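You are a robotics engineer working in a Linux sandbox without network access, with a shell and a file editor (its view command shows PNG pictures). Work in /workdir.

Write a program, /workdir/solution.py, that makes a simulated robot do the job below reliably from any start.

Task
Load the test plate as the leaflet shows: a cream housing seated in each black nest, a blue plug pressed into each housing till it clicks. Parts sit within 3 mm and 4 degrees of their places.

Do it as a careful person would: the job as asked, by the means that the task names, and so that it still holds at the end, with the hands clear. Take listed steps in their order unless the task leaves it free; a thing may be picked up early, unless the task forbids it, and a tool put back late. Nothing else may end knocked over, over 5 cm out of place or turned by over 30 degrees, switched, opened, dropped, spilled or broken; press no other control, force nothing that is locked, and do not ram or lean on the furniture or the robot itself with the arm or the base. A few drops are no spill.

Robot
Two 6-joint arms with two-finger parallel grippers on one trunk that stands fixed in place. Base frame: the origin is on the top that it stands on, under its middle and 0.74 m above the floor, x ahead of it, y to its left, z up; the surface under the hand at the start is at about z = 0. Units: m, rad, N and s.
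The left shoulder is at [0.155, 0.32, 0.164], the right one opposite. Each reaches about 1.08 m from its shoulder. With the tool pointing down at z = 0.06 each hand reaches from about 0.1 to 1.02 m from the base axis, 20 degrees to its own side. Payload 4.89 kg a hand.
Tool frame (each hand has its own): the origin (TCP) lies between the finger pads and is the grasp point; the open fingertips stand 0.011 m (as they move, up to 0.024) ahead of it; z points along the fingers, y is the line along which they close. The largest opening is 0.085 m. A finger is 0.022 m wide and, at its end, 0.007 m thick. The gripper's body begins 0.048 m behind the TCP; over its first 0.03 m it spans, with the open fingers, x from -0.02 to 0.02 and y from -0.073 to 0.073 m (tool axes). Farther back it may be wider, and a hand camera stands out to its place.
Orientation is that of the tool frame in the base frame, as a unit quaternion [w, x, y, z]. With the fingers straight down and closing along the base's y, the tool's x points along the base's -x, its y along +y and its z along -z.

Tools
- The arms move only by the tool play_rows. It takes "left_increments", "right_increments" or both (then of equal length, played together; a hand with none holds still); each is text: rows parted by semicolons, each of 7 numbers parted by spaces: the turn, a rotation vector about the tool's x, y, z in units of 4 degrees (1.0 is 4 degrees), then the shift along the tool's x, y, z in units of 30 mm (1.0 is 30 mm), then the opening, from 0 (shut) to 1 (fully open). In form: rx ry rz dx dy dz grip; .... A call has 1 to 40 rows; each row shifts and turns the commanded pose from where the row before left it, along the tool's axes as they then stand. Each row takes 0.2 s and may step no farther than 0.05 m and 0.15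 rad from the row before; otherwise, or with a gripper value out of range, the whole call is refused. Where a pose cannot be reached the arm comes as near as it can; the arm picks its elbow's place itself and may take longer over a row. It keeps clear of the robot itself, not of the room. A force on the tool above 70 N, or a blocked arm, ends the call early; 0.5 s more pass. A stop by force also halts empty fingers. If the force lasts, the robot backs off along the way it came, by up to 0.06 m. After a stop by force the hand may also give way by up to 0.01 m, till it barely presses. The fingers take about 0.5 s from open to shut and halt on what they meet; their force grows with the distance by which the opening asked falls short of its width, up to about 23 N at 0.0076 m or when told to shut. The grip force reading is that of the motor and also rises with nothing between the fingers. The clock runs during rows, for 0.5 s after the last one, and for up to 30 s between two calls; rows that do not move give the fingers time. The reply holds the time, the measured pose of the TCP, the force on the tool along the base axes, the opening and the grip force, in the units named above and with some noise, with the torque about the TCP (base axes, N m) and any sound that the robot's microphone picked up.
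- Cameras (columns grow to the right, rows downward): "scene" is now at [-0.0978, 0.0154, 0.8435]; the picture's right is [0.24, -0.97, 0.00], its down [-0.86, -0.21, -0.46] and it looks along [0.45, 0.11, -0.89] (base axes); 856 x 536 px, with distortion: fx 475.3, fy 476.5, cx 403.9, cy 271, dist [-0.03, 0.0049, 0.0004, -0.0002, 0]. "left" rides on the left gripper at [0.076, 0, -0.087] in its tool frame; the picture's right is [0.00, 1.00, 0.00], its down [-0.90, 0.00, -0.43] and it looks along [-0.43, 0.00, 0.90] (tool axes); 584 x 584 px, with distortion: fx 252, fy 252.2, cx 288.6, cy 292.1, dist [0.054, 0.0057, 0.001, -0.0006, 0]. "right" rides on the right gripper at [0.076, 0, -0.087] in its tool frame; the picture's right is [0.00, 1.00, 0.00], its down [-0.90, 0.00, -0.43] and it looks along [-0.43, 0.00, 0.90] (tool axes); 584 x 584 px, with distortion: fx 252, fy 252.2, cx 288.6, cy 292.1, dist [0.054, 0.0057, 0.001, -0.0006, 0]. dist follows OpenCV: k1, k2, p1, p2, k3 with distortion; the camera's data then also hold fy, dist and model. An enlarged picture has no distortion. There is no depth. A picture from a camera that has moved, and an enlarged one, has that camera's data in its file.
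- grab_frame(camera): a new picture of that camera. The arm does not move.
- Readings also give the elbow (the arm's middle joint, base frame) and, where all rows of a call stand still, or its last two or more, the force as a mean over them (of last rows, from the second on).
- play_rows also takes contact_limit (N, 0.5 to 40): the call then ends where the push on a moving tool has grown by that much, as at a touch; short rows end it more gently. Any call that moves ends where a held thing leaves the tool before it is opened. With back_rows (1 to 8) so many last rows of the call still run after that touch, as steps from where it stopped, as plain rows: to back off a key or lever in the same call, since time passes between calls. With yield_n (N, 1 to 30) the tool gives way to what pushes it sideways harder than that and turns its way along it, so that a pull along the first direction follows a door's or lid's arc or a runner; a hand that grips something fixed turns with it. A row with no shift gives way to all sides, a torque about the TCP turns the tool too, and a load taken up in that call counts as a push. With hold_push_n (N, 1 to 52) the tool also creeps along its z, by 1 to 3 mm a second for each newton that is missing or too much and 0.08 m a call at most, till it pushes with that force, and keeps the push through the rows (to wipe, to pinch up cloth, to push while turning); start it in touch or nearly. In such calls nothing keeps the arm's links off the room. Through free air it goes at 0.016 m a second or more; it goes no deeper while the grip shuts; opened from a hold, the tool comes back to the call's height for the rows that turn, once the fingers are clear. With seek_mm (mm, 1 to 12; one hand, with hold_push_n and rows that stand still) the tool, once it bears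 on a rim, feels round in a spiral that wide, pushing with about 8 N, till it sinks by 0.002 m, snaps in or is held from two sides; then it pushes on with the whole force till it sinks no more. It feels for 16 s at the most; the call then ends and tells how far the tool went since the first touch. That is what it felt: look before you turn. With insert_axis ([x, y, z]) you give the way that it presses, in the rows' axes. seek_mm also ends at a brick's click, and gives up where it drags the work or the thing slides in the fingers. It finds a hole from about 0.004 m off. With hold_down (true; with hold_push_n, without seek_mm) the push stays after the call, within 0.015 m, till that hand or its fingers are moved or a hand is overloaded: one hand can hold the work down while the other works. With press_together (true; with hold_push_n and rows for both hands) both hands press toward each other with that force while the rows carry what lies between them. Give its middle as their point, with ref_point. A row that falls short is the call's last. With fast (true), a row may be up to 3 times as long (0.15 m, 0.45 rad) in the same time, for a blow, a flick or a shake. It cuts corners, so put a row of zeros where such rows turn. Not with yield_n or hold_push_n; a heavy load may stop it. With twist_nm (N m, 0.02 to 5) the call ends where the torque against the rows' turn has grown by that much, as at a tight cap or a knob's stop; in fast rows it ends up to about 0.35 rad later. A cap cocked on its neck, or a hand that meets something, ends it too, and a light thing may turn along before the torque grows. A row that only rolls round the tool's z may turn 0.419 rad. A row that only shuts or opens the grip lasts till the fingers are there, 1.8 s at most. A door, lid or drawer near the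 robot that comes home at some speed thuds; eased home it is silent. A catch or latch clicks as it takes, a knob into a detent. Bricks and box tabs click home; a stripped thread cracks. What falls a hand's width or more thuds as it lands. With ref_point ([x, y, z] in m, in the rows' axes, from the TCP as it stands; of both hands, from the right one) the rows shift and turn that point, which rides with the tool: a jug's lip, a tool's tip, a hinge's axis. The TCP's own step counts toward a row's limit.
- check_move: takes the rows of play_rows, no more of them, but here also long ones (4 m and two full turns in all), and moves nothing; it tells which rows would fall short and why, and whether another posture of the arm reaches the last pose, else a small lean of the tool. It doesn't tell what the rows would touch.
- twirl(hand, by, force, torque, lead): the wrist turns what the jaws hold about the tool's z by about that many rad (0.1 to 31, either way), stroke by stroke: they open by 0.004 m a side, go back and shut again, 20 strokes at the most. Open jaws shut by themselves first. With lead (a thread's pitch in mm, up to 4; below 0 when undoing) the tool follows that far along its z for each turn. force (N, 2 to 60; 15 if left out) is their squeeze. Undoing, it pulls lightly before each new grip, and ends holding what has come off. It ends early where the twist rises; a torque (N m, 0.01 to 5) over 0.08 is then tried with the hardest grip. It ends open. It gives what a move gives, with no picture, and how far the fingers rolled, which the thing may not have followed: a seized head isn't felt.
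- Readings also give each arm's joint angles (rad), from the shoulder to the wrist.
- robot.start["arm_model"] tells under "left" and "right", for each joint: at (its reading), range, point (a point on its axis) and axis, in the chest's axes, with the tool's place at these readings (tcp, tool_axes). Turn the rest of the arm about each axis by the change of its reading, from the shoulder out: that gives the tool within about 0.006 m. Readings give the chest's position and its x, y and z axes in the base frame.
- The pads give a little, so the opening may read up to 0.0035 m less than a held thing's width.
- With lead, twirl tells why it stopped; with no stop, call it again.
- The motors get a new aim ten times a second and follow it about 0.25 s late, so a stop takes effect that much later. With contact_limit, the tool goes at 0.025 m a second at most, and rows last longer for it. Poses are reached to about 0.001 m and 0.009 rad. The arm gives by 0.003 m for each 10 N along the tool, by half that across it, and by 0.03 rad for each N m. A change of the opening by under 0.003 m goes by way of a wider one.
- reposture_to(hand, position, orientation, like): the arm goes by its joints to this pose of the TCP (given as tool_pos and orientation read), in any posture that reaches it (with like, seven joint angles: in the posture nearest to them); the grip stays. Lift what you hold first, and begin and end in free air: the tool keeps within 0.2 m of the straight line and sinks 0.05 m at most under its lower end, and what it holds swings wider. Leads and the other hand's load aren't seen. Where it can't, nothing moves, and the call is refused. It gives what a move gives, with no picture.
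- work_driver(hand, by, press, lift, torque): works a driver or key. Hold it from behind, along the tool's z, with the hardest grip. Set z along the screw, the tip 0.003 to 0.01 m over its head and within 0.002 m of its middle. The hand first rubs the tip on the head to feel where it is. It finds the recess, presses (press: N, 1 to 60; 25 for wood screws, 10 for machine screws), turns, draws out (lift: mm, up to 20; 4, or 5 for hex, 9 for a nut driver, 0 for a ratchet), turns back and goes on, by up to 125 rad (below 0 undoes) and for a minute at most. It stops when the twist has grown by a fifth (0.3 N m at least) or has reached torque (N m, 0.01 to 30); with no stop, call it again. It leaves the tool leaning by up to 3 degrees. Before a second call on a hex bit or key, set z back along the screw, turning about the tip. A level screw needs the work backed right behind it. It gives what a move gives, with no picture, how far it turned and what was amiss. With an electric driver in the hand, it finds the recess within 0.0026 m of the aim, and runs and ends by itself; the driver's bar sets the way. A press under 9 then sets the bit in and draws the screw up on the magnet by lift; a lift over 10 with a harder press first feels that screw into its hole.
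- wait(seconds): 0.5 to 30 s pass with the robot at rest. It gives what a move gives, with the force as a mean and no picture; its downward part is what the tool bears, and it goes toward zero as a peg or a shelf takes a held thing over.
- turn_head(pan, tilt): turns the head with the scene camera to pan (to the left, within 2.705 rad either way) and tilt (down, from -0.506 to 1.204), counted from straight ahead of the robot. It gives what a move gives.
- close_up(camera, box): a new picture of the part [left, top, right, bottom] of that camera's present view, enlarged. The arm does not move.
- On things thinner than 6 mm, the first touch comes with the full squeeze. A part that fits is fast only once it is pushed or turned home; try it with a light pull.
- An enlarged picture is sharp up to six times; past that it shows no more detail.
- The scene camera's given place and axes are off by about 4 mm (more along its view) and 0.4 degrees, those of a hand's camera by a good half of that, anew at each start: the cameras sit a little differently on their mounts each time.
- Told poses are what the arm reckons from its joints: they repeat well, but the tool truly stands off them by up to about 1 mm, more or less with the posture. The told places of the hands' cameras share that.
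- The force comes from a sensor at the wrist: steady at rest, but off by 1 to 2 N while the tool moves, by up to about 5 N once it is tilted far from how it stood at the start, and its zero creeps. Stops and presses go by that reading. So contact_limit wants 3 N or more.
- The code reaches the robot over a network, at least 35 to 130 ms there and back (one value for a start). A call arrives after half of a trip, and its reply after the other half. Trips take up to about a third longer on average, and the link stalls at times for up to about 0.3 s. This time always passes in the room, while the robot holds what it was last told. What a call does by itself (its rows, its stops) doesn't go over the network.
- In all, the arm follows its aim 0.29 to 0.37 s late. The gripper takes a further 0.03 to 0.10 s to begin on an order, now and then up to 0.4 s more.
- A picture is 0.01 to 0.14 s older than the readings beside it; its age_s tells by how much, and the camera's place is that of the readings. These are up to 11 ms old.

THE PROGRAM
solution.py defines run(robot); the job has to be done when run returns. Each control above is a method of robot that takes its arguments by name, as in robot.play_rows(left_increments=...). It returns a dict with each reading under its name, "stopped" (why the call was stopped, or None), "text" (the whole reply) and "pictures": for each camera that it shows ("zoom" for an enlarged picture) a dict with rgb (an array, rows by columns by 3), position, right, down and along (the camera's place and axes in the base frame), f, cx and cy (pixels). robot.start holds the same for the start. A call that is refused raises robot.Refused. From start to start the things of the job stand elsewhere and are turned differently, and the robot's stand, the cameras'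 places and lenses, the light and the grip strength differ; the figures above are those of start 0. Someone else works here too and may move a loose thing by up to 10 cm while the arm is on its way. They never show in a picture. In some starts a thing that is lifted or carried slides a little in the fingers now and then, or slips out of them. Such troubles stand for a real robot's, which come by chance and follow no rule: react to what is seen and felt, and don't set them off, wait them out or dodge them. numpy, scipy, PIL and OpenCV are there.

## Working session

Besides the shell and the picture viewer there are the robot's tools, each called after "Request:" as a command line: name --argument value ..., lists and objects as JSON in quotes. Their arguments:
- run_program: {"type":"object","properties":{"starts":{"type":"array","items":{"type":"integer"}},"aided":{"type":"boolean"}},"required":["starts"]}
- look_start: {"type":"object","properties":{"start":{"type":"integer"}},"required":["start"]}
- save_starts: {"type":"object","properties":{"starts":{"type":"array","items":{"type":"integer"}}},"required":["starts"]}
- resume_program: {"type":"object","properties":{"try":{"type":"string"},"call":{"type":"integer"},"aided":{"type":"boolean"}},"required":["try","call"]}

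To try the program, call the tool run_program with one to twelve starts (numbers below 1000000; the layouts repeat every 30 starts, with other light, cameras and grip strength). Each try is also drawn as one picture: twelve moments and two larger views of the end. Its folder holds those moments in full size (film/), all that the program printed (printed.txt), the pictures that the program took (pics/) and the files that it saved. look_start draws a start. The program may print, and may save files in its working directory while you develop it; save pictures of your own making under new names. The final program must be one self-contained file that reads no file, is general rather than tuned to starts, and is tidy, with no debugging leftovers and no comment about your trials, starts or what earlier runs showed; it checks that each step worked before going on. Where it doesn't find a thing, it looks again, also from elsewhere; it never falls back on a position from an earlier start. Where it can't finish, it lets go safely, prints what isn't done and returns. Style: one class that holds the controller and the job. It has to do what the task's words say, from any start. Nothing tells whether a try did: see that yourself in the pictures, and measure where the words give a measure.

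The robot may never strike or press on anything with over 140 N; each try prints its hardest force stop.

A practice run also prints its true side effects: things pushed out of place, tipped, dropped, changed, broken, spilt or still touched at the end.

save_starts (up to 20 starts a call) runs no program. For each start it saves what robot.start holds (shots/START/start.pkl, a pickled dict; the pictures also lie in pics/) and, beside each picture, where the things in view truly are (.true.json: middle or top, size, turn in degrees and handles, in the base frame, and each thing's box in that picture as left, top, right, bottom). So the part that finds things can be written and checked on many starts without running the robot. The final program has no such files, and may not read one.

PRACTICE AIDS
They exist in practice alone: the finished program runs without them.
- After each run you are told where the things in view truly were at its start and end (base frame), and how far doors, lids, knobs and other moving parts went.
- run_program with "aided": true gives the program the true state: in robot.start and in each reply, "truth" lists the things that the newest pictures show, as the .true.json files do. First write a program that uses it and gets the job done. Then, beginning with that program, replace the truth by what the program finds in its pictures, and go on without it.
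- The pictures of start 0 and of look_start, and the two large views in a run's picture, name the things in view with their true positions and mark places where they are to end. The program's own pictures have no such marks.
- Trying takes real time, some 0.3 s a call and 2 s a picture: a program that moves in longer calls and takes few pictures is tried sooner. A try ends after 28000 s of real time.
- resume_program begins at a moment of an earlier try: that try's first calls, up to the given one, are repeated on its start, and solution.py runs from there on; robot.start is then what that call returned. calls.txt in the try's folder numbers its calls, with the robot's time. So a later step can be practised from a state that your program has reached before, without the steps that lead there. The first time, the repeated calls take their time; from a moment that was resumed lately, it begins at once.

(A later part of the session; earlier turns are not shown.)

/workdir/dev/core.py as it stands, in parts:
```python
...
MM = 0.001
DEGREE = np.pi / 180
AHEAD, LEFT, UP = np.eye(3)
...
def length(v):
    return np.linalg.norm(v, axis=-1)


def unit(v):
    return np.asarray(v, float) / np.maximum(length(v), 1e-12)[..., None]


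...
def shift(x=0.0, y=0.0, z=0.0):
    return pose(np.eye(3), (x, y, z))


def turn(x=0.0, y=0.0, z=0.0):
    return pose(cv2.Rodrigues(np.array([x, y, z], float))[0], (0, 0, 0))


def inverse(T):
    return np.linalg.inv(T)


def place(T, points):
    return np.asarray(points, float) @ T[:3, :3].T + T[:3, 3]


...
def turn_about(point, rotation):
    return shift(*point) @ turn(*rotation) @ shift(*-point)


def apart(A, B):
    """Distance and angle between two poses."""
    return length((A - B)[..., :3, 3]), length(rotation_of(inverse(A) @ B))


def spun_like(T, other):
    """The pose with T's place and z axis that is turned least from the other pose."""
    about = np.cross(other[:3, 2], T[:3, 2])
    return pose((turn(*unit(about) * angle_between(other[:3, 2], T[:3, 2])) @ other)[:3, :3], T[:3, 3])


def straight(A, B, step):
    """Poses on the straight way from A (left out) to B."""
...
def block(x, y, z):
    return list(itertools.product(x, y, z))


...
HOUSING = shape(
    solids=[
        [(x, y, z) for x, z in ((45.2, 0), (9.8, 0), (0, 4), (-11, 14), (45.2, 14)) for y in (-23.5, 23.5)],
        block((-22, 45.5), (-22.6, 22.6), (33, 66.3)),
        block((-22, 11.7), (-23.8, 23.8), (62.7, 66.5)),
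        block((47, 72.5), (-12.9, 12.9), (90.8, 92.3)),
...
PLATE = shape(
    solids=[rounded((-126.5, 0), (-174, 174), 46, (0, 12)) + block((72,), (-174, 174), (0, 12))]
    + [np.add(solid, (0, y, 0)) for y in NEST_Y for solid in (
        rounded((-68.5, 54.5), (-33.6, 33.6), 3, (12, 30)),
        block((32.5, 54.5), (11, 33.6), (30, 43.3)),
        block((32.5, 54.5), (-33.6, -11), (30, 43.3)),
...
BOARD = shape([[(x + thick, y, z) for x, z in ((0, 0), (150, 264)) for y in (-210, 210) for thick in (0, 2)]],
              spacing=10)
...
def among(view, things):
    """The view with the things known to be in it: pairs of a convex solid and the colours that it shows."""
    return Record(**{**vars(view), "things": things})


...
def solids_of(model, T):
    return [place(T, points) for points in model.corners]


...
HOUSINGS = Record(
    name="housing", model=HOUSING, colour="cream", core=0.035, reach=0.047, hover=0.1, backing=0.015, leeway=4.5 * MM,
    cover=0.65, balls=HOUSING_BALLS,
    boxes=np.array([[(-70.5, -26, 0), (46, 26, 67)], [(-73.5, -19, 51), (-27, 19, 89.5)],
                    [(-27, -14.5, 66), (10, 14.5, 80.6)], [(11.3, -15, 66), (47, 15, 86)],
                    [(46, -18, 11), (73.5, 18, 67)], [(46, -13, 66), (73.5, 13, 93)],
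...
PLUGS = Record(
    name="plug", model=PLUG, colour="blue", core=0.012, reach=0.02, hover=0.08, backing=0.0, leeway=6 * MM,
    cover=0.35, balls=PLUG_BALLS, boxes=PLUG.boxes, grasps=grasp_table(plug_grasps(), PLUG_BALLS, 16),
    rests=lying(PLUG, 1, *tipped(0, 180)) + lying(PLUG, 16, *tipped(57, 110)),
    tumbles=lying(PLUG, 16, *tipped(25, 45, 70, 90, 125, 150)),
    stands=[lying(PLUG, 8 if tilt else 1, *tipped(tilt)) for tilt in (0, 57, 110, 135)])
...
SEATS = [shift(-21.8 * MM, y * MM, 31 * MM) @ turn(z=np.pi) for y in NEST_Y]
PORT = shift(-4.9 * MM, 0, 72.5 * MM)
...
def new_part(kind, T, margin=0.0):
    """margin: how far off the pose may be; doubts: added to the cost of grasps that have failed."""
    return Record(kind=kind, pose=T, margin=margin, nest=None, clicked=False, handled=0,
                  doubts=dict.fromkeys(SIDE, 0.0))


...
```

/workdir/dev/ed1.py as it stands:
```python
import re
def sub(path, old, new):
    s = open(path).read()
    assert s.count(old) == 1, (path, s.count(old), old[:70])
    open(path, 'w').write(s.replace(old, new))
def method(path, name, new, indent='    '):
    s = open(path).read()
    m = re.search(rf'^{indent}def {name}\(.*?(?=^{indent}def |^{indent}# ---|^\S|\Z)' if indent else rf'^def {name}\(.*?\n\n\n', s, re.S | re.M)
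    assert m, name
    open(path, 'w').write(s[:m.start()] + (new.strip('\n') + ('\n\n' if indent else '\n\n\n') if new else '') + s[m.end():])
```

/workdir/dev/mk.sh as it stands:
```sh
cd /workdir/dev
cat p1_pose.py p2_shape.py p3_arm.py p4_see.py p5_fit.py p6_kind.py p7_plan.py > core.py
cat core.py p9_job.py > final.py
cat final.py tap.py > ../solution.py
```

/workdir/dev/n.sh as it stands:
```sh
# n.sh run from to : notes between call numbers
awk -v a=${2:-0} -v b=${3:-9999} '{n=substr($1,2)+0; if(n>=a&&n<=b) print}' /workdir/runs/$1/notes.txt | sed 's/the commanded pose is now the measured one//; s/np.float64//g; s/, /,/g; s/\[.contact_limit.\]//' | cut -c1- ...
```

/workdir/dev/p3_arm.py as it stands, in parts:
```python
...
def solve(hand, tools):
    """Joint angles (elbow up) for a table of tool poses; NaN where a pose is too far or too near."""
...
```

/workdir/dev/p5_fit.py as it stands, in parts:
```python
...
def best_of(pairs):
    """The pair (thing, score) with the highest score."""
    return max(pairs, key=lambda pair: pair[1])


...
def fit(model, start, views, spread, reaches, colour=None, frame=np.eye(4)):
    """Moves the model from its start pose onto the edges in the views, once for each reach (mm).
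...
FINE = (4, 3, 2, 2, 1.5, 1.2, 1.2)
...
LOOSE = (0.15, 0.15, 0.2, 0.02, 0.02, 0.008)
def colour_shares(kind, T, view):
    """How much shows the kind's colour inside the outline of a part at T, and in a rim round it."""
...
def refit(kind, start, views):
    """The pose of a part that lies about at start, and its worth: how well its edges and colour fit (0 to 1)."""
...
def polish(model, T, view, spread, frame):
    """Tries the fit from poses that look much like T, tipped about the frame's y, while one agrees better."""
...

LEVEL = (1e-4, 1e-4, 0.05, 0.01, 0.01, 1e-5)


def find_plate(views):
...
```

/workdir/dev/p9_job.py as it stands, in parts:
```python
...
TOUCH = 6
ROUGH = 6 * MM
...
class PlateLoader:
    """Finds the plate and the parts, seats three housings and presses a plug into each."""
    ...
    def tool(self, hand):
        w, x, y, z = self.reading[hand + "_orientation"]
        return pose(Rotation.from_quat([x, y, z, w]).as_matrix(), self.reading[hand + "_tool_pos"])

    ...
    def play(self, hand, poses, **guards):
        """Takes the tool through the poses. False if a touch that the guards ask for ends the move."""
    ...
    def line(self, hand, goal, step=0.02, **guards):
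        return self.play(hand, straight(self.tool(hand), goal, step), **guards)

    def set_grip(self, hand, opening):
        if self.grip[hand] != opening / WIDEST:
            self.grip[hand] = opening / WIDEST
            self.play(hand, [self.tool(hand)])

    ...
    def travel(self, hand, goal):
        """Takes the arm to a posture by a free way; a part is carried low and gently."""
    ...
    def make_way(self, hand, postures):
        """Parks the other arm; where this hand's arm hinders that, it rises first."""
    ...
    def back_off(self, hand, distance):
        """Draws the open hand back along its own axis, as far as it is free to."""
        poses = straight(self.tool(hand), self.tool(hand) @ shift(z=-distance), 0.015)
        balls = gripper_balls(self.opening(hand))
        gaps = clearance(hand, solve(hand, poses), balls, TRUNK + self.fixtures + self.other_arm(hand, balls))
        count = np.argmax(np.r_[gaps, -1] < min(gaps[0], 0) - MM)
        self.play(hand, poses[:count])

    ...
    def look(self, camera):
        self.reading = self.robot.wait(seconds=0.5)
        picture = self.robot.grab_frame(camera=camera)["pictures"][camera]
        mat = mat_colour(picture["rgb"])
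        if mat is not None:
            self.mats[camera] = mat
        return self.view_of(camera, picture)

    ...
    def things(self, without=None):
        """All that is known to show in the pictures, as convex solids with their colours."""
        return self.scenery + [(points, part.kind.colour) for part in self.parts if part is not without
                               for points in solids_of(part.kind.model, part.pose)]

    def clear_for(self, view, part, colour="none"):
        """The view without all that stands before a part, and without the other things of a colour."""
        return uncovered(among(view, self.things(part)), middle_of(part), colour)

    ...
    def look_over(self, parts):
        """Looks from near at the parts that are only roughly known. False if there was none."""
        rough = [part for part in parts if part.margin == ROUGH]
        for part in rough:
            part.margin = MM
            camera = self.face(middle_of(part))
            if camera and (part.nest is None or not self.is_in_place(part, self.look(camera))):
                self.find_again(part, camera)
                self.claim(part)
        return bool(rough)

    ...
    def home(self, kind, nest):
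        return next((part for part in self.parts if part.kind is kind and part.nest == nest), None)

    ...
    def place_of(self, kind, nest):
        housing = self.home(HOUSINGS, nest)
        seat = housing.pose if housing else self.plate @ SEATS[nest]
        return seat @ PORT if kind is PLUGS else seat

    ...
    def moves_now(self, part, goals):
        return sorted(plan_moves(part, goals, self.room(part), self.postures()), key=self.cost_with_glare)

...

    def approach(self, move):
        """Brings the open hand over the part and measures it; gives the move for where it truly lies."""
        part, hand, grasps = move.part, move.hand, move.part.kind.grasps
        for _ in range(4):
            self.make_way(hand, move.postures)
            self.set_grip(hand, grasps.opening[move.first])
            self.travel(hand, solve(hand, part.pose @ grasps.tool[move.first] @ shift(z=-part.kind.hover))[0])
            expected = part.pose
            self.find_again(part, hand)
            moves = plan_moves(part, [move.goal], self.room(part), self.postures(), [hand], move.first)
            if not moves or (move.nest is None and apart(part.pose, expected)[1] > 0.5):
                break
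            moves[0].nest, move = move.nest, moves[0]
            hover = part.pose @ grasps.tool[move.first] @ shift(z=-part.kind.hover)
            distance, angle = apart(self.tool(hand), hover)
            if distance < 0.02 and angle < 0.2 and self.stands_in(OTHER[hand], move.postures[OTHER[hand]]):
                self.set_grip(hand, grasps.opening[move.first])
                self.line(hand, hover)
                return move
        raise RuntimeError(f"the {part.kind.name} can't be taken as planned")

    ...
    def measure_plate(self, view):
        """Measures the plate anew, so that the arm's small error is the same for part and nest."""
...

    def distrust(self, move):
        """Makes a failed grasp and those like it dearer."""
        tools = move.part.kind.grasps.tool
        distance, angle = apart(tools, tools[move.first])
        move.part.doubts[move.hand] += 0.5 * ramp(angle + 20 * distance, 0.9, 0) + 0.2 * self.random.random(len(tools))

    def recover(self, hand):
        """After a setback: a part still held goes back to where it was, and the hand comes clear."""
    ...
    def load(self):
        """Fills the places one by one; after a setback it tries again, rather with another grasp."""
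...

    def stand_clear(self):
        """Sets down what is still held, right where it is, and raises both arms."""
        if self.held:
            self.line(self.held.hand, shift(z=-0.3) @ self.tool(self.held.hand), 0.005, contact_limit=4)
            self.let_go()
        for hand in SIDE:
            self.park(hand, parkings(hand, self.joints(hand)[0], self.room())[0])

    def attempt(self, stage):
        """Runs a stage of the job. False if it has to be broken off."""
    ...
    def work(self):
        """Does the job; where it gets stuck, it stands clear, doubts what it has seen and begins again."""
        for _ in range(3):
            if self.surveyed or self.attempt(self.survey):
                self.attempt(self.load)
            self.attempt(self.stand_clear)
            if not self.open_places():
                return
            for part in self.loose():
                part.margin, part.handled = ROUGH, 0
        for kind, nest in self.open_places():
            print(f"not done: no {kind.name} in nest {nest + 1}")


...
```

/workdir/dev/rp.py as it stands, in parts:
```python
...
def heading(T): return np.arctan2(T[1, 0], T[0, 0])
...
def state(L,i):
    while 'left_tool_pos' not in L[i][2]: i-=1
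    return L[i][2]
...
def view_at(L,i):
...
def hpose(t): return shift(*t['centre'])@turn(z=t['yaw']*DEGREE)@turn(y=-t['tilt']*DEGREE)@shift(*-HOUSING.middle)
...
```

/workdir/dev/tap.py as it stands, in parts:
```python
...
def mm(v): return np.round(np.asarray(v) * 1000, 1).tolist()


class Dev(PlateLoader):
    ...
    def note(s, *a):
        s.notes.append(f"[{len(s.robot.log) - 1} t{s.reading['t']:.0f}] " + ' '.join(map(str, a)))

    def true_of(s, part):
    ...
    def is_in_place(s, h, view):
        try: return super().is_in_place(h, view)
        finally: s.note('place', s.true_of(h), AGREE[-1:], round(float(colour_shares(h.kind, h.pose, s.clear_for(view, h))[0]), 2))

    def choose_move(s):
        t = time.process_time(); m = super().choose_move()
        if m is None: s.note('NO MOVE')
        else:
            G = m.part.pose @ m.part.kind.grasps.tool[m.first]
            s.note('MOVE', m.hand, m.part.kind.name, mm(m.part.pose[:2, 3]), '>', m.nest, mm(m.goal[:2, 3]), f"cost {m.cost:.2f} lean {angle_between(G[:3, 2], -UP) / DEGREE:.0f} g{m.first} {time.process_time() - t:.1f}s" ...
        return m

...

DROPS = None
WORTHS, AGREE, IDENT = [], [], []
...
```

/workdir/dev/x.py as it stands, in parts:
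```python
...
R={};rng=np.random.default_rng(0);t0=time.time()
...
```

```bash
cd /workdir/dev; cat > e41.py <<'EOF'
exec(open('ed1.py').read())
method('p9_job.py','is_in_place','''
    def measure_placed(self, part, view):
        """Measures a part that sits about in its place. Gives that place, and how well the edges agree."""
        self.measure_plate(view)
        aim = self.plate @ SEATS[part.nest] if part.kind is HOUSINGS else self.place_of(PLUGS, part.nest)
        plain = self.clear_for(view, part, part.kind.colour)
        starts = [aim @ shift(y=aside * MM) @ turn(z=yaw * DEGREE)
                  for aside, yaw in ((0, 0), (0, 4), (0, -4), (3, 0), (-3, 0))]
        part.pose, agreement = best_of(fit(part.kind.model, T, [plain], SEATED, FINE) for T in starts)
        return aim, agreement

    def is_in_place(self, part, view):
        """Measures a part against its place. It counts as loose again if it is off, or fits much better elsewhere."""
        kind, plain = part.kind, self.clear_for(view, part, part.kind.colour)
        aim, agreement = self.measure_placed(part, view)
        distance, angle = apart(part.pose, aim)
        off = distance > kind.leeway or (kind is HOUSINGS and angle > 5 * DEGREE)
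        if kind is HOUSINGS and agreement < 0.48:
            rival, _ = refit(kind, aim, [among(view, self.things(part))])
            rival, its_agreement = polish(HOUSING, rival, plain, LOOSE, aim)
            distance, angle = apart(rival @ shift(*HOUSING.middle), aim @ shift(*HOUSING.middle))
            off |= its_agreement > 1.25 * agreement and (distance > 8 * MM or angle > 9 * DEGREE)
        if off or agreement < 0.2 or colour_shares(kind, part.pose, plain)[0] < kind.cover:
            part.nest, part.margin = None, ROUGH
        return part.nest is not None
''')
sub('p5_fit.py','''LEVEL = (1e-4, 1e-4, 0.05, 0.01, 0.01, 1e-5)
''','''LEVEL = (1e-4, 1e-4, 0.05, 0.01, 0.01, 1e-5)
SEATED = (1e-4, 1e-4, 0.03, 0.005, 0.005, 1e-5)
''')
EOF
python e41.py; sh mk.sh; cat > w13.py <<'EOF'
# measurement of the housing with its plug, from the after-press view
exec(open('rp.py').read())
import re
rows=[]
part,n=int(sys.argv[1]),int(sys.argv[2])
for d in sorted(glob.glob('/workdir/runs/03[2-4]*'))[part::n]:
    L=pickle.load(open(d+'/tap.pkl','rb'));N=open(d+'/notes.txt').read().split('\n')
    pl=[l for l in N if 'leaflet [' in l][-1];lf=np.array(eval(pl.split('leaflet ')[1]))/1000;lf=shift(lf[0],lf[1],0)
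    for a,b in zip(N,N[1:]):
        m=re.match(r'\[(\d+) t\d+\] plate \[([-\d.]+), ([-\d.]+)\] ([-\d.]+)',a);k=re.match(r'\[(\d+) t\d+\] place plug\[(.*?)\]',b)
        if not(m and k): continue
        i=int(m[1]);P=np.array([float(m[2]),float(m[3])]);Pt=np.round((P-(5,15))/50)*50+(5,15);est=np.array(eval(k[2]))/1000
        v=view_at(L,i);j=PlateLoader(Record(start=state(L,i)));j.plate=shift(*P/1000)@turn(z=float(m[4])*DEGREE);j.fixtures=[None]
        j.scenery=[(solids_of(BOARD,lf)[0],'cream blue')]+[(u,'') for u in solids_of(PLATE,j.plate)[4::4]]
        H=None
        for t in v.truth:
            c=np.array(t['centre'])
            if 'valve housing' in t['name']:
                p=new_part(HOUSINGS,hpose(t));j.parts.append(p)
                if length((c-est)[:2])<0.03: H,Ht=p,hpose(t);p.nest=int(round((Pt[1]+110-c[1]*1000)/110))
            if 'test plug' in t['name']: j.parts.append(new_part(PLUGS,shift(*c)@shift(z=-.013)))
        if H is None: continue
        aim,ag=j.measure_placed(H,v)
        got=inverse(aim)@H.pose;true=inverse(shift(*Pt/1000)@SEATS[H.nest])@Ht
        s=unit(est-v.eye)
        rows.append((d[14:],i,np.array([*got[:2,3]*1000,heading(got)/DEGREE,*true[:2,3]*1000,heading(true)/DEGREE,ag,*s])))
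pickle.dump(rows,open(f'w13_{part}.pkl','wb'))
EOF
(python w13.py 0 2 & python w13.py 1 2; wait); python - <<'EOF'
import pickle,numpy as np
o=sum((pickle.load(open(f'/workdir/dev/w13_{k}.pkl','rb')) for k in (0,1)),[]);R=np.array([r[2] for r in o]);E=R[:,:3]-R[:,3:6]
print(len(o),'mean',E.mean(0).round(2),'sd',E.std(0).round(2),'agree',np.percentile(R[:,6],[0,5,50]).round(2))
for (n,i,r),e in zip(o,E):
    if np.hypot(*e[:2])>1.4 or abs(e[2])>1.2 or abs(r[5])>1.5 or r[6]<.45: print(n,i,r.round(1))
EOF
```

```text
97 mean [ 0.44  0.03 -0.06] sd [0.7  0.66 0.58] agree [0.32 0.42 0.49]
032_start53 96 [-1.3 -0.9 -0.1 -2.8 -1.   0.   0.4  0.2  0.  -1. ]
032_start53 134 [ 0.5  1.2  0.3 -1.8  0.   1.   0.4 -0.8 -0.  -0.6]
032_start78 113 [-0.4 -1.7  0.4 -0.8 -2.   1.   0.4  0.4  0.  -0.9]
032_start78 279 [-0.5 -0.9  0.1 -0.8 -2.   1.   0.3  0.1  0.  -1. ]
032_start85 101 [-0.3 -0.6  0.4 -1.8 -1.   0.   0.4  0.2 -0.  -1. ]
033_start100 109 [-0.9  0.6 -0.6 -2.8  0.   0.   0.5 -0.7 -0.  -0.7]
033_start100 147 [-0.8  0.1  0.4 -1.8  0.   1.   0.4 -0.4 -0.  -0.9]
033_start102 122 [-0.4  0.2 -0.5 -0.8  0.  -1.   0.4  0.4 -0.  -0.9]
033_start102 141 [ 0.1 -0.  -0.1  0.2  0.   0.   0.4  0.4  0.  -0.9]
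033_start78 138 [-1.1 -1.2 -0.2 -2.8 -1.   0.   0.5 -0.4 -0.  -0.9]
034_start107 297 [-4.6  0.9  0.  -1.8  0.   0.   0.5 -0.9  0.4 -0.3]
034_start109 233 [-0.  -1.2 -0.2 -0.8 -2.   0.   0.4 -0.1  0.  -1. ]
034_start111 270 [-0.7 -1.1  0.8 -1.8 -1.   1.   0.4 -0.5 -0.  -0.9]
033_start97 138 [ 0.1  0.2  0.2 -1.8  1.   0.   0.5 -0.4 -0.  -0.9]
034_start104 269 [-2.2 -0.6 -1.   0.2  4.  -6.   0.3 -0.8  0.4 -0.4]
034_start106 119 [-0.2  2.9 -2.9 -0.8  3.  -3.   0.5  0.2 -0.  -1. ]
034_start106 270 [-1.4  1.6  0.  -1.8  1.   0.   0.4  0.2  0.1 -1. ]
034_start114 152 [ 1.5 -2.   1.6  1.2 -3.   2.   0.4  0.4  0.  -0.9]
```

```bash
cd /workdir/dev; python - <<'EOF'
import pickle,numpy as np
o=sum((pickle.load(open(f'/workdir/dev/w13_{k}.pkl','rb')) for k in (0,1)),[]);R=np.array([r[2] for r in o]);E=R[:,:3]-R[:,3:6]
k=(R[:,9]<-0.55)
for nm,m in (('sx>.25',R[:,7]>.25),('0<sx<.25',(R[:,7]>0)&(R[:,7]<=.25)),('-.3<sx<0',(R[:,7]<=0)&(R[:,7]>-.3)),('sx<-.3',R[:,7]<=-.3),('sy>.2',R[:,8]>.2),('sy<-.2',R[:,8]<-.2)):
    m=m&k
    if m.sum(): print(nm,m.sum(),E[m].mean(0).round(2),E[m].std(0).round(2),'true',R[m,3:6].mean(0).round(2),R[m,3:6].std(0).round(2))
for c in range(3):
    A=np.c_[np.ones(k.sum()),R[k,3+c],R[k,7]/-R[k,9],R[k,8]/-R[k,9]];x=np.linalg.lstsq(A,R[k,c],rcond=None)[0];print(x.round(2),(A@x-R[k,c]).std().round(2))
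EOF
```

```text
sx>.25 48 [ 0.41 -0.01 -0.07] [0.44 0.42 0.26] true [-0.88 -0.02  0.  ] [0.86 1.03 0.5 ]
0<sx<.25 11 [ 0.77  0.29 -0.09] [0.47 0.4  0.34] true [-1.71 -0.09 -0.09] [0.9  1.31 1.  ]
-.3<sx<0 5 [ 0.32  0.19 -0.21] [0.24 0.56 0.08] true [-1.2 -0.4  0.2] [0.49 0.8  0.4 ]
sx<-.3 31 [ 0.58  0.1  -0.18] [0.71 0.49 0.29] true [-1.99  0.03  0.1 ] [0.47 1.03 0.3 ]
[ 0.14  0.73  0.06 -0.86] 0.5
[ 0.07  0.78 -0.18  0.65] 0.39
[-0.12  0.77  0.12  0.17] 0.24
```

```bash
cd /workdir/dev; cat > e42.py <<'EOF'
exec(open('ed1.py').read())
sub('p9_job.py','''        starts = [aim @ shift(y=aside * MM) @ turn(z=yaw * DEGREE)
                  for aside, yaw in ((0, 0), (0, 4), (0, -4), (3, 0), (-3, 0))]
''','''        starts = [aim @ shift(x * MM, y * MM) @ turn(z=yaw * DEGREE)
                  for x, y, yaw in block((0,), (0, -3, 3), (0, -4, 4)) + block((-2.5, 2.5), (0,), (0,))]
''')
sub('p9_job.py','''    def approach(self, move):
''','''    def hover_over(self, move):
        part, hand, grasps = move.part, move.hand, move.part.kind.grasps
        self.make_way(hand, move.postures)
        self.set_grip(hand, grasps.opening[move.first])
        self.travel(hand, solve(hand, part.pose @ grasps.tool[move.first] @ shift(z=-part.kind.hover))[0])

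    def approach(self, move):
''')
sub('p9_job.py','''            self.make_way(hand, move.postures)
            self.set_grip(hand, grasps.opening[move.first])
            self.travel(hand, solve(hand, part.pose @ grasps.tool[move.first] @ shift(z=-part.kind.hover))[0])
            expected = part.pose
''','''            self.hover_over(move)
            expected = part.pose
''')
method('p9_job.py','pick','''
    def take_hold(self, move):
        """Goes down to the part, grips it and checks the grip by its width."""
        part, hand, grasps = move.part, move.hand, move.part.kind.grasps
        grasp = part.pose @ grasps.tool[move.first]
        free = self.line(hand, grasp, 0.01, contact_limit=TOUCH)
        if apart(self.tool(hand), grasp)[0] > 5 * MM:
            raise RuntimeError(f"the hand doesn't get down to the {part.kind.name}")
        if not free:
            self.line(hand, self.tool(hand) @ shift(z=-2 * MM))
        self.set_grip(hand, 0)
        if abs(self.opening(hand) + MM - grasps.width[move.first]) > 0.07 * grasps.width[move.first] + 2 * MM:
            raise RuntimeError(f"the {part.kind.name} isn't held as it should be")

    def pick(self, move):
        part, hand, grasps = move.part, move.hand, move.part.kind.grasps
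        self.take_hold(move)
        self.held = Record(hand=hand, part=part, pose=inverse(grasps.tool[move.second]), width=self.opening(hand),
                           opening=grasps.opening[move.first], origin=self.tool(hand), lift=move.lift)
        raised = shift(z=0.025) @ part.pose @ grasps.tool[move.first]
        self.play(hand, straight(self.tool(hand), raised, 0.01) + straight(raised, move.lift, 0.015))
''')
sub('p9_job.py','''    def distrust(self, move):
''','''    def square_up(self, move):
        """Looks at a loaded nest from above; a housing that has shifted in it is led back by its plug."""
        plug, hand, housing = move.part, move.hand, self.home(HOUSINGS, move.part.nest)
        self.hover_over(move)
        for _ in range(3):
            seat, agreement = self.measure_placed(housing, self.look(hand))
            distance, angle = apart(housing.pose, seat)
            if agreement < 0.25 or (distance < 1.4 * MM and angle < 1.5 * DEGREE):
                return
            plug.pose = spun_like(housing.pose @ PORT, plug.pose)
            self.take_hold(move)
            self.line(hand, seat @ inverse(housing.pose) @ self.tool(hand), 0.002, contact_limit=TOUCH)
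            self.set_grip(hand, PLUGS.grasps.opening[move.first])
            self.back_off(hand, PLUGS.hover)

    def distrust(self, move):
''')
sub('p9_job.py','''    def stand_clear(self):
''','''    def inspect(self):
        """Checks each loaded nest once more, as pressing a plug can shift its housing."""
        for plug in filter(None, (self.home(PLUGS, nest) for nest in range(3))):
            for move in self.moves_now(plug, [plug.pose])[:1]:
                try:
                    self.square_up(move)
                except (RuntimeError, self.robot.Refused) as setback:
                    print("setback:", setback)
                    self.recover(move.hand)

    def stand_clear(self):
''')
sub('p9_job.py','''            if self.surveyed or self.attempt(self.survey):
                self.attempt(self.load)
''','''            if (self.surveyed or self.attempt(self.survey)) and self.attempt(self.load):
                self.attempt(self.inspect)
''')
sub('tap.py','''    def choose_move(s):
''','''    def measure_placed(s, p, view):
        aim, a = super().measure_placed(p, view)
        if s.inspecting:
            d = inverse(aim) @ p.pose
            s.note('INSPECT', s.true_of(p), 'off', mm(d[:2, 3]), round(heading(d) / DEGREE, 1), round(a, 2))
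        return aim, a

    inspecting = False

    def inspect(s):
        s.inspecting = True
        try: super().inspect()
        finally: s.inspecting = False

    def let_go(s):
        if SHOVE and s.held.part.clicked:
            h, r = s.held.hand, s.random.uniform(-1, 1, 3)
            c = (s.tool(h) @ s.held.pose)[:3, 3]
            s.line(h, shift(r[0] * 3 * MM, r[1] * 3 * MM) @ turn_about(c, UP * r[2] * 6 * DEGREE) @ s.tool(h), 0.002, contact_limit=5)
            s.note('SHOVE', np.round(r * (3, 3, 6), 1))
        super().let_go()

    def choose_move(s):
''')
sub('tap.py',"DROPS = None","DROPS, SHOVE = None, True")
sub('tap.py',"s.true_of(h), AGREE[-1:]","s.true_of(h), max(AGREE[-11:])")
EOF
python e42.py; sh mk.sh; python lint.py
```

```text
unused def __init__
kw once reverse
kw once endpoint
kw once directed
kw once indices
kw once return_predecessors
kw once seconds
kw once keepdims
kw once hold_push_n
kw once seek_mm
kw once insert_axis
no doc: ['__init__']
0 long 0
```

Request:
run_program --starts '[104,110,97,100]' --aided true

```text
start 104: the program ran to its end; ended at 445 s after 189 calls; force stops 0; side effects: none; picture: runs/036_start104/film.png
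truly, at the start (base frame, m): valve housing middle [0.092, 0.661, 0.06], turned -97.0 degrees; valve housing middle [0.188, 0.65, 0.06], turned -97.0 degrees; valve housing middle [0.408, 0.432, 0.052], turned 91.0 degrees; test plug middle [0.417, 0.32, 0.013], turned -74.0 degrees; test plug middle [0.079, 0.198, 0.013], turned -147.0 degrees; test plug middle [0.447, 0.053, 0.013], turned -21.0 degrees; retaining cap middle [0.338, -0.023, 0.012], turned 90.0 degrees; retaining cap middle [0.268, -0.023, 0.012], turned 90.0 degrees; plug tray middle [0.278, 0.115, 0.006], turned -90.0 degrees; diaphragm middle [0.338, -0.09, 0.012], turned 90.0 degrees; diaphragm tray middle [0.268, -0.055, 0.005], turned -90.0 degrees; diaphragm middle [0.268, -0.09, 0.012], turned 90.0 degrees; retaining cap middle [0.198, -0.023, 0.012], turned 90.0 degrees; pocket tray middle [0.188, 0.648, 0.011], turned -97.0 degrees; plunger middle [0.338, -0.17, 0.018], turned 90.0 degrees; diaphragm middle [0.198, -0.09, 0.012], turned 90.0 degrees
truly, at the end (base frame, m): valve housing middle [0.283, 0.254, 0.083], turned 180.0 degrees; valve housing middle [0.283, 0.476, 0.083], turned -180.0 degrees; valve housing middle [0.284, 0.365, 0.083], turned -180.0 degrees; test plug middle [0.289, 0.365, 0.116], turned -71.0 degrees; test plug middle [0.288, 0.476, 0.116], turned -57.0 degrees; test plug middle [0.288, 0.254, 0.116], turned 23.0 degrees

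start 110: the program ran to its end; ended at 399 s after 171 calls; force stops 0; side effects: none; picture: runs/036_start110/film.png
truly, at the start (base frame, m): valve housing middle [0.158, 0.228, 0.051], turned -11.0 degrees; valve housing middle [0.48, 0.173, 0.052], turned 82.0 degrees; valve housing middle [0.404, 0.379, 0.06], turned -90.0 degrees; test plug middle [0.245, -0.157, 0.013], turned -49.0 degrees; test plug middle [0.463, -0.118, 0.015], turned -54.0 degrees; test plug middle [0.385, -0.175, 0.017], turned -157.0 degrees; leaflet middle [0.632, 0.1, 0.133], turned -90.0 degrees; plug tray middle [0.393, -0.17, 0.006], turned -90.0 degrees; pocket tray middle [0.307, 0.378, 0.011], turned -90.0 degrees
truly, at the end (base frame, m): valve housing middle [0.334, -0.044, 0.083], turned 180.0 degrees; valve housing middle [0.333, 0.176, 0.083], turned 180.0 degrees; valve housing middle [0.334, 0.065, 0.083], turned -180.0 degrees; test plug middle [0.339, -0.044, 0.116], turned -50.0 degrees; test plug middle [0.338, 0.176, 0.116], turned 33.0 degrees; test plug middle [0.339, 0.066, 0.116], turned -133.0 degrees

start 97: the program ran to its end; ended at 426 s after 182 calls; force stops 0; side effects: none; picture: runs/036_start97/film.png
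truly, at the start (base frame, m): valve housing middle [0.135, 0.212, 0.052], turned -82.0 degrees; valve housing middle [0.284, 0.426, 0.06], turned -87.0 degrees; valve housing middle [0.381, 0.431, 0.06], turned -87.0 degrees; test plug middle [0.4, -0.128, 0.017], turned 154.0 degrees; test plug middle [0.19, -0.093, 0.013], turned -42.0 degrees; test plug middle [0.162, 0.062, 0.013], turned -128.0 degrees; leaflet middle [0.568, 0.238, 0.133], turned -87.0 degrees; pocket tray middle [0.284, 0.424, 0.011], turned -87.0 degrees; plug tray middle [0.394, -0.127, 0.006], turned -63.0 degrees
truly, at the end (base frame, m): valve housing middle [0.283, 0.224, 0.083], turned -180.0 degrees; valve housing middle [0.284, 0.115, 0.083], turned -180.0 degrees; valve housing middle [0.283, 0.004, 0.083], turned 180.0 degrees; test plug middle [0.289, 0.115, 0.116], turned 177.0 degrees; test plug middle [0.288, 0.004, 0.116], turned -87.0 degrees; test plug middle [0.288, 0.224, 0.116], turned -125.0 degrees
setback: the plug isn't held as it should be

start 100: the program ran to its end; ended at 362 s after 162 calls; force stops 0; side effects: none; picture: runs/036_start100/film.png
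truly, at the start (base frame, m): valve housing middle [0.189, 0.332, 0.057], turned -139.0 degrees; valve housing middle [0.355, 0.419, 0.06], turned -89.0 degrees; valve housing middle [0.452, 0.421, 0.06], turned -89.0 degrees; test plug middle [0.077, 0.056, 0.013], turned -12.0 degrees; test plug middle [0.125, -0.117, 0.013], turned 8.0 degrees; test plug middle [0.332, -0.132, 0.017], turned -154.0 degrees; leaflet middle [0.599, 0.07, 0.133], turned -82.0 degrees; pocket tray middle [0.355, 0.418, 0.011], turned -89.0 degrees; plug tray middle [0.349, -0.105, 0.006], turned -86.0 degrees
truly, at the end (base frame, m): valve housing middle [0.334, 0.226, 0.083], turned -180.0 degrees; valve housing middle [0.333, 0.115, 0.083], turned -180.0 degrees; valve housing middle [0.333, 0.005, 0.083], turned -179.0 degrees; test plug middle [0.339, 0.226, 0.116], turned -8.0 degrees; test plug middle [0.338, 0.115, 0.116], turned 10.0 degrees; test plug middle [0.338, 0.005, 0.116], turned -131.0 degrees
```

```bash
cd /workdir/dev; for s in 104 110 97 100; do echo == $s; grep -E 'INSPECT|SHOVE|RECOVER' ../runs/036_start$s/notes.txt | sed 's/np.float64//g; s/, /,/g' | cut -c1-170; done; sh n.sh 036_start100 130 200; grep -c "stop left" ../runs/036*/notes.txt
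```

```text
== 104
[110 t291] SHOVE [-1.1  1.4  2.3]
[132 t334] SHOVE [-2.2  2.4  4.7]
[153 t377] SHOVE [-1.5 -2.6 -5. ]
[160 t385] INSPECT housing[281.5,477.3,83.2] y-177.9 t0.0 | err[-0.5,0.3,0.2] y-178.0 t0 off [1.3,-1.5] 2.4 0.48
[167 t398] INSPECT housing[282.6,476.0,83.2] y-180.0 t0.0 | err[-0.4,0.0,0.2] y-180.0 t0 off [0.3,-0.2] 0.3 0.51
[171 t409] INSPECT housing[281.3,367.5,83.2] y-178.1 t0.0 | err[-0.7,-0.5,0.2] y-178.0 t0 off [1.7,-2.6] 1.8 0.51
[178 t422] INSPECT housing[283.0,364.7,83.2] y-179.6 t0.0 | err[-1.0,-0.3,0.2] y-180.0 t0 off [-0.6,-0.0] 0.3 0.52
[181 t426] INSPECT housing[281.7,251.7,83.2] y175.8 t0.0 | err[-1.3,-0.3,0.2] y176.0 t0 off [1.5,2.7] -4.3 0.53
[188 t440] INSPECT housing[282.2,253.4,83.2] y179.8 t0.0 | err[-0.8,-0.6,0.2] y180.0 t0 off [0.6,1.0] -0.3 0.52
== 110
[96 t257] SHOVE [-1.1  1.4  2.3]
[116 t297] SHOVE [ 2.7 -0.   3.5]
[136 t335] SHOVE [-0.7 -2.2 -5.6]
[143 t343] INSPECT housing[333.6,178.1,83.2] y-177.3 t0.0 | err[-1.4,0.1,0.2] y-178.0 t0 off [-0.7,-2.3] 2.6 0.48
[150 t356] INSPECT housing[332.3,176.1,83.2] y179.7 t0.0 | err[-0.7,0.1,0.2] y180.0 t0 off [0.6,-0.7] -0.4 0.5
[153 t360] INSPECT housing[333.6,65.4,83.2] y-177.7 t0.0 | err[-1.4,0.4,0.2] y-178.0 t0 off [-0.7,0.4] 2.3 0.49
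[160 t374] INSPECT housing[332.8,66.1,83.2] y-179.9 t0.0 | err[-1.2,1.1,0.2] y-180.0 t0 off [0.4,-0.4] 0.1 0.49
[163 t378] INSPECT housing[331.7,-46.7,83.2] y174.7 t0.0 | err[-1.3,0.3,0.2] y175.0 t0 off [1.1,2.1] -5.3 0.48
[170 t393] INSPECT housing[333.1,-43.1,83.2] y179.7 t0.0 | err[-0.9,0.9,0.2] y180.0 t0 off [-0.1,-1.2] -0.2 0.48
== 97
[98 t268] SHOVE [-2.7  2.   5.4]
[111 t297] RECOVER RuntimeError: the plug isn't held as it should be
[130 t336] SHOVE [0.7 1.5 3.7]
[154 t377] SHOVE [ 0.5  0.1 -0.5]
[161 t386] INSPECT housing[281.9,226.4,83.2] y-177.2 t0.0 | err[-1.1,-0.6,0.2] y-177.0 t0 off [0.1,-1.4] 2.8 0.47
[168 t400] INSPECT housing[281.4,224.1,83.2] y-179.6 t0.0 | err[-1.6,0.1,0.2] y-180.0 t0 off [0.6,1.0] 0.3 0.51
[171 t404] INSPECT housing[282.5,115.6,83.2] y-176.5 t0.0 | err[-1.5,-0.4,0.2] y-176.0 t0 off [-0.0,-0.6] 3.5 0.49
[178 t418] INSPECT housing[282.7,114.6,83.2] y179.9 t0.0 | err[-1.3,-0.4,0.2] y-180.0 t0 off [-0.5,0.5] 0.0 0.51
[181 t422] INSPECT housing[281.8,3.8,83.2] y179.7 t0.0 | err[-1.2,-0.2,0.2] y180.0 t0 off [0.5,0.9] -0.2 0.55
== 100
[94 t249] SHOVE [ 2.2 -2.   4.9]
[114 t286] SHOVE [-2.4  0.4  3.1]
[134 t317] SHOVE [1.9 0.4 0.6]
[141 t326] INSPECT housing[333.9,223.7,83.2] y-179.5 t0.0 | err[-1.1,-0.3,0.2] y-179.0 t0 off [-1.5,1.4] 0.5 0.49
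[148 t338] INSPECT housing[333.2,225.6,83.2] y179.7 t0.0 | err[-0.8,-0.4,0.2] y-180.0 t0 off [-0.7,-0.2] -0.3 0.46
[151 t342] INSPECT housing[331.3,116.4,83.2] y-178.8 t0.0 | err[-0.7,0.4,0.2] y-179.0 t0 off [1.2,-1.2] 1.2 0.47
[158 t354] INSPECT housing[331.7,115.2,83.2] y-179.9 t0.0 | err[-1.3,0.2,0.2] y-180.0 t0 off [0.8,-0.2] 0.2 0.45
[161 t358] INSPECT housing[332.2,5.0,83.2] y-179.6 t0.0 | err[-0.8,0.0,0.2] y-179.0 t0 off [0.4,-0.3] 0.4 0.48
[130 t308] held plug[337.1,7.2,171.9] y179.7 t0.2 | err[0.1,0.2,-1.1] y-132.0 t2 0.92 moved [0.9,0.5,-0.9] [0.1 0.3 0. ]
[133 t316]   ran left [0.9,-0.2,6.3] [0.2,-1.0,15.2] ['heard: snap'] 
[134 t317] SHOVE [1.9 0.4 0.6]
[138 t322] plate [354.2,114.7] -0.05 [0.61]
[138 t322] place plug[337.4,5.1,116.5] y180.0 t0.0 | err[-0.6,0.1,0.5] y-131.0 t0 0.55 0.89
[141 t326] plate [354.3,115.1] 0.03 [0.6]
[141 t326] INSPECT housing[333.9,223.7,83.2] y-179.5 t0.0 | err[-1.1,-0.3,0.2] y-179.0 t0 off [-1.5,1.4] 0.5 0.49
[143 t333]   grip 0.0175
[148 t338] plate [354.2,115.4] 0.01 [0.62]
[148 t338] INSPECT housing[333.2,225.6,83.2] y179.7 t0.0 | err[-0.8,-0.4,0.2] y-180.0 t0 off [-0.7,-0.2] -0.3 0.46
[151 t342] plate [354.3,115.1] -0.03 [0.64]
[151 t342] INSPECT housing[331.3,116.4,83.2] y-178.8 t0.0 | err[-0.7,0.4,0.2] y-179.0 t0 off [1.2,-1.2] 1.2 0.47
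[153 t348]   grip 0.0175
[158 t354] plate [354.3,115.0] -0.05 [0.66]
[158 t354] INSPECT housing[331.7,115.2,83.2] y-179.9 t0.0 | err[-1.3,0.2,0.2] y-180.0 t0 off [0.8,-0.2] 0.2 0.45
[161 t358] plate [354.5,114.7] -0.05 [0.61]
[161 t358] INSPECT housing[332.2,5.0,83.2] y-179.6 t0.0 | err[-0.8,0.0,0.2] y-179.0 t0 off [0.4,-0.3] 0.4 0.48
../runs/036_start100/notes.txt:5
../runs/036_start104/notes.txt:7
../runs/036_start110/notes.txt:6
../runs/036_start97/notes.txt:5
```

```bash
cd /workdir/dev; for s in 104 110 97 100; do echo == $s; grep -E 'stop left|place housing|ran left|held plug' ../runs/036_start$s/notes.txt | sed 's/np.float64//g; s/, /,/g; s/\[.contact_limit.\]//' | cut -c1-130; done; sh n.sh 036_start97 104 118
```

```text
== 104
[36 t121]   stop left [0.1,0.1,5.8] [0.1,-0.3,-0.9] [] 
[53 t165]   stop left [0.3,0.3,4.3] [0.2,1.0,1.1] [] 
[57 t170] place housing[281.6,476.0,83.2] y180.0 t0.0 | err[-0.4,0.0,0.2] y-180.0 t0 0.58 0.98
[71 t211]   stop left [0.3,0.2,4.4] [1.2,-0.5,-0.9] [] 
[75 t216] place housing[282.7,366.1,83.2] y179.9 t0.0 | err[-1.3,0.1,0.2] y-180.0 t0 0.55 0.98
[89 t248]   stop left [0.2,-0.3,4.6] [0.4,-0.3,-0.8] [] 
[93 t253] place housing[282.5,254.9,83.2] y179.5 t0.0 | err[-0.5,-0.1,0.2] y180.0 t0 0.58 0.98
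[105 t282] place housing[281.6,476.3,83.2] y179.6 t0.0 | err[-0.4,0.3,0.2] y-180.0 t0 0.53 0.96
[106 t282] held plug[285.1,477.0,176.6] y-179.9 t1.4 | err[-0.9,1.0,6.6] y-58.0 t0 0.91 moved [4.3,0.4,-4.2] [0.1 1.5 0. ]
[109 t289]   stop left [0.6,-0.6,14.2] [0.3,1.3,1.4] ['heard: snap'] 
[127 t322] place housing[282.4,365.7,83.2] y-179.9 t0.0 | err[-1.6,-0.3,0.2] y-180.0 t0 0.61 0.98
[128 t322] held plug[288.2,366.6,170.5] y179.9 t0.9 | err[-0.8,0.6,-0.5] y-73.0 t0 0.93 moved [-0.2,0.1,0.7] [-0.   0.6  0. ]
[131 t330]   ran left [0.4,-0.1,7.9] [1.4,0.6,12.6] ['heard: snap'] 
[148 t365] place housing[282.0,255.2,83.2] y179.6 t0.0 | err[-1.0,0.2,0.2] y180.0 t0 0.58 0.97
[149 t365] held plug[287.3,254.2,169.4] y179.5 t0.2 | err[-0.7,0.2,-0.6] y24.0 t1 0.93 moved [-0.2,0.4,1.4] [-0.   0.6 -0. ]
[152 t373]   stop left [-0.1,-0.5,7.0] [0.8,0.0,1.3] ['heard: snap'] 
[153 t377]   stop left [1.1,-0.6,0.4] [1.1,-0.1,0.8] [] 
== 110
[35 t115]   stop left [0.3,1.0,4.4] [-0.1,0.9,0.2] [] 
[39 t120] place housing[333.1,176.9,83.2] y179.9 t0.0 | err[-0.9,-0.1,0.2] y-180.0 t0 0.54 0.99
[53 t162]   stop left [0.1,0.3,3.9] [-0.6,0.3,0.9] [] 
[57 t166] place housing[331.4,63.7,83.2] y-180.0 t0.0 | err[-1.6,-0.3,0.2] y-180.0 t0 0.55 0.99
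[71 t210]   stop left [-0.3,0.2,4.1] [0.1,-0.3,0.7] [] 
[75 t215] place housing[331.0,-46.5,83.2] y-179.9 t0.0 | err[-2.0,-0.5,0.2] y-180.0 t0 0.54 0.97
[91 t246] place housing[334.2,176.7,83.2] y-179.7 t0.0 | err[0.2,-0.3,0.2] y-180.0 t0 0.53 0.95
[92 t246] held plug[338.1,176.3,170.6] y179.6 t6.2 | err[-0.9,-0.7,-0.4] y33.0 t7 0.9 moved [0.0,0.6,0.7] [-0.3  5.8  0.1]
[95 t255]   stop left [0.8,0.4,7.4] [-0.3,-0.1,0.9] ['heard: snap'] 
[111 t285] place housing[332.5,64.2,83.2] y179.9 t0.0 | err[-0.5,0.2,0.2] y-180.0 t0 0.62 0.93
[112 t285] held plug[338.1,63.4,173.9] y-179.8 t0.3 | err[0.1,-0.6,0.9] y-134.0 t0 0.96 moved [2.2,0.2,-3.5] [0.  0.3 0. ]
[115 t294]   stop left [-0.1,0.2,8.2] [0.3,-0.4,1.1] ['heard: snap'] 
[131 t320] place housing[332.1,-45.7,83.2] y179.9 t0.0 | err[-0.9,0.3,0.2] y-180.0 t0 0.6 0.95
[132 t320] held plug[337.4,-46.3,170.4] y-179.9 t0.6 | err[-0.6,-0.3,0.4] y-50.0 t1 0.97 moved [1.4,0.2,1.0] [-0.1  0.2  0. ]
[135 t330]   stop left [-0.2,-0.4,7.8] [-0.3,-0.8,1.5] ['heard: snap'] 
== 97
[40 t120]   stop left [-0.0,-0.5,3.3] [-0.2,0.1,1.6] [] 
[44 t124] place housing[282.0,225.0,83.2] y-179.9 t0.0 | err[-1.0,0.0,0.2] y-180.0 t0 0.5 0.98
[57 t169]   stop left [0.1,0.4,3.6] [0.2,0.0,1.0] [] 
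[61 t174] place housing[282.5,114.9,83.2] y-179.6 t0.0 | err[-0.5,-0.1,0.2] y-180.0 t0 0.55 0.99
[76 t217]   stop left [0.4,-0.4,3.0] [0.1,-0.7,0.1] [] 
[80 t222] place housing[282.9,3.9,83.2] y179.8 t0.0 | err[-1.1,-0.1,0.2] y180.0 t0 0.57 0.98
[93 t256] place housing[284.5,225.0,83.2] y179.9 t0.0 | err[1.5,-0.0,0.2] y-180.0 t0 0.49 0.93
[94 t256] held plug[287.2,225.2,170.1] y180.0 t0.4 | err[0.2,-0.8,0.1] y-127.0 t1 0.96 moved [0.4,0.5,1.8] [-0.2 -0.4  0. ]
[97 t264]   stop left [0.3,0.6,7.6] [0.0,0.1,1.6] ['heard: snap'] 
[125 t325] place housing[282.3,115.3,83.2] y-179.6 t0.0 | err[-0.7,0.3,0.2] y-180.0 t0 0.56 0.96
[126 t325] held plug[286.7,114.6,171.8] y-179.7 t1.6 | err[-0.3,0.6,-2.2] y177.0 t1 0.95 moved [1.4,0.1,-0.2] [-0.1  1.3  0. ]
[129 t333]   stop left [0.2,-0.2,5.9] [-0.9,-0.5,1.0] ['heard: snap'] 
[149 t368] place housing[282.7,3.7,83.2] y179.8 t0.0 | err[-1.3,-0.3,0.2] y180.0 t0 0.55 0.97
[150 t368] held plug[289.1,3.9,169.4] y179.7 t1.5 | err[0.1,-0.1,-1.6] y-87.0 t1 0.95 moved [-1.5,-0.1,2.1] [-0.2  1.5 -0. ]
[153 t376]   ran left [1.1,-0.1,5.5] [0.2,2.7,12.4] ['heard: snap'] 
== 100
[36 t106]   stop left [0.1,0.8,3.7] [0.0,0.2,0.7] [] 
[40 t111] place housing[332.5,226.2,83.2] y-179.9 t0.0 | err[-0.5,0.2,0.2] y-180.0 t0 0.49 0.78
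[53 t150]   stop left [0.0,0.1,3.7] [-0.1,0.4,1.1] [] 
[57 t155] place housing[332.4,115.9,83.2] y179.8 t0.0 | err[-0.6,-0.1,0.2] y180.0 t0 0.54 0.98
[72 t200]   stop left [-0.1,0.0,3.9] [0.4,-0.3,0.5] [] 
[76 t204] place housing[332.2,5.7,83.2] y179.9 t0.0 | err[-0.8,0.7,0.2] y180.0 t0 0.62 0.99
[89 t237] place housing[332.0,225.6,83.2] y179.9 t0.0 | err[-1.0,-0.4,0.2] y-180.0 t0 0.47 0.76
[90 t237] held plug[336.4,225.6,177.0] y179.7 t0.9 | err[-1.6,0.6,5.0] y-12.0 t0 0.91 moved [2.9,0.2,-4.5] [0.1 0.7 0. ]
[93 t245]   stop left [0.5,-0.1,13.2] [-0.1,-0.3,2.0] ['heard: snap'] 
[109 t276] place housing[332.2,115.9,83.2] y179.7 t0.0 | err[-0.8,-0.1,0.2] y180.0 t0 0.52 0.86
[110 t276] held plug[338.2,115.9,168.5] y179.7 t1.0 | err[0.2,0.9,-0.5] y8.0 t0 0.91 moved [-0.2,0.3,2.4] [-0.   0.9  0. ]
[113 t284]   stop left [0.3,0.1,6.7] [-0.2,0.8,1.2] ['heard: snap'] 
[129 t308] place housing[331.8,5.6,83.2] y180.0 t0.0 | err[-1.2,0.6,0.2] y180.0 t0 0.52 0.97
[130 t308] held plug[337.1,7.2,171.9] y179.7 t0.2 | err[0.1,0.2,-1.1] y-132.0 t2 0.92 moved [0.9,0.5,-0.9] [0.1 0.3 0. ]
[133 t316]   ran left [0.9,-0.2,6.3] [0.2,-1.0,15.2] ['heard: snap'] 
[108 t289] again plug[189.3,-92.6,14.0] y-0.1 t0.0 | err[-0.7,0.4,1.0] y-42.0 t0 ([0.6],[]) ([0.74],[])
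[111 t297]   grip 0.0
[111 t297] RECOVER RuntimeError: the plug isn't held as it should be
[113 t302] MOVE left plug [399.5,-129.2] > 1 [287.4,114.9] cost 0.26 lean 1 g815 2.1s
[118 t309] again plug[401.5,-128.3,14.0] y-0.1 t0.0 | err[1.5,-0.3,-3.0] y154.0 t0 ([0.49],[]) ([0.73],[])
```

```bash
cd /workdir/dev; sed -i 's/DROPS, SHOVE = None, True/DROPS, SHOVE = None, False/' tap.py; sh mk.sh; cp final.py ../solution.py; cp final.py old/final_037.py; wc ../solution.py
```

```text
 1892 12064 96372 ../solution.py
```

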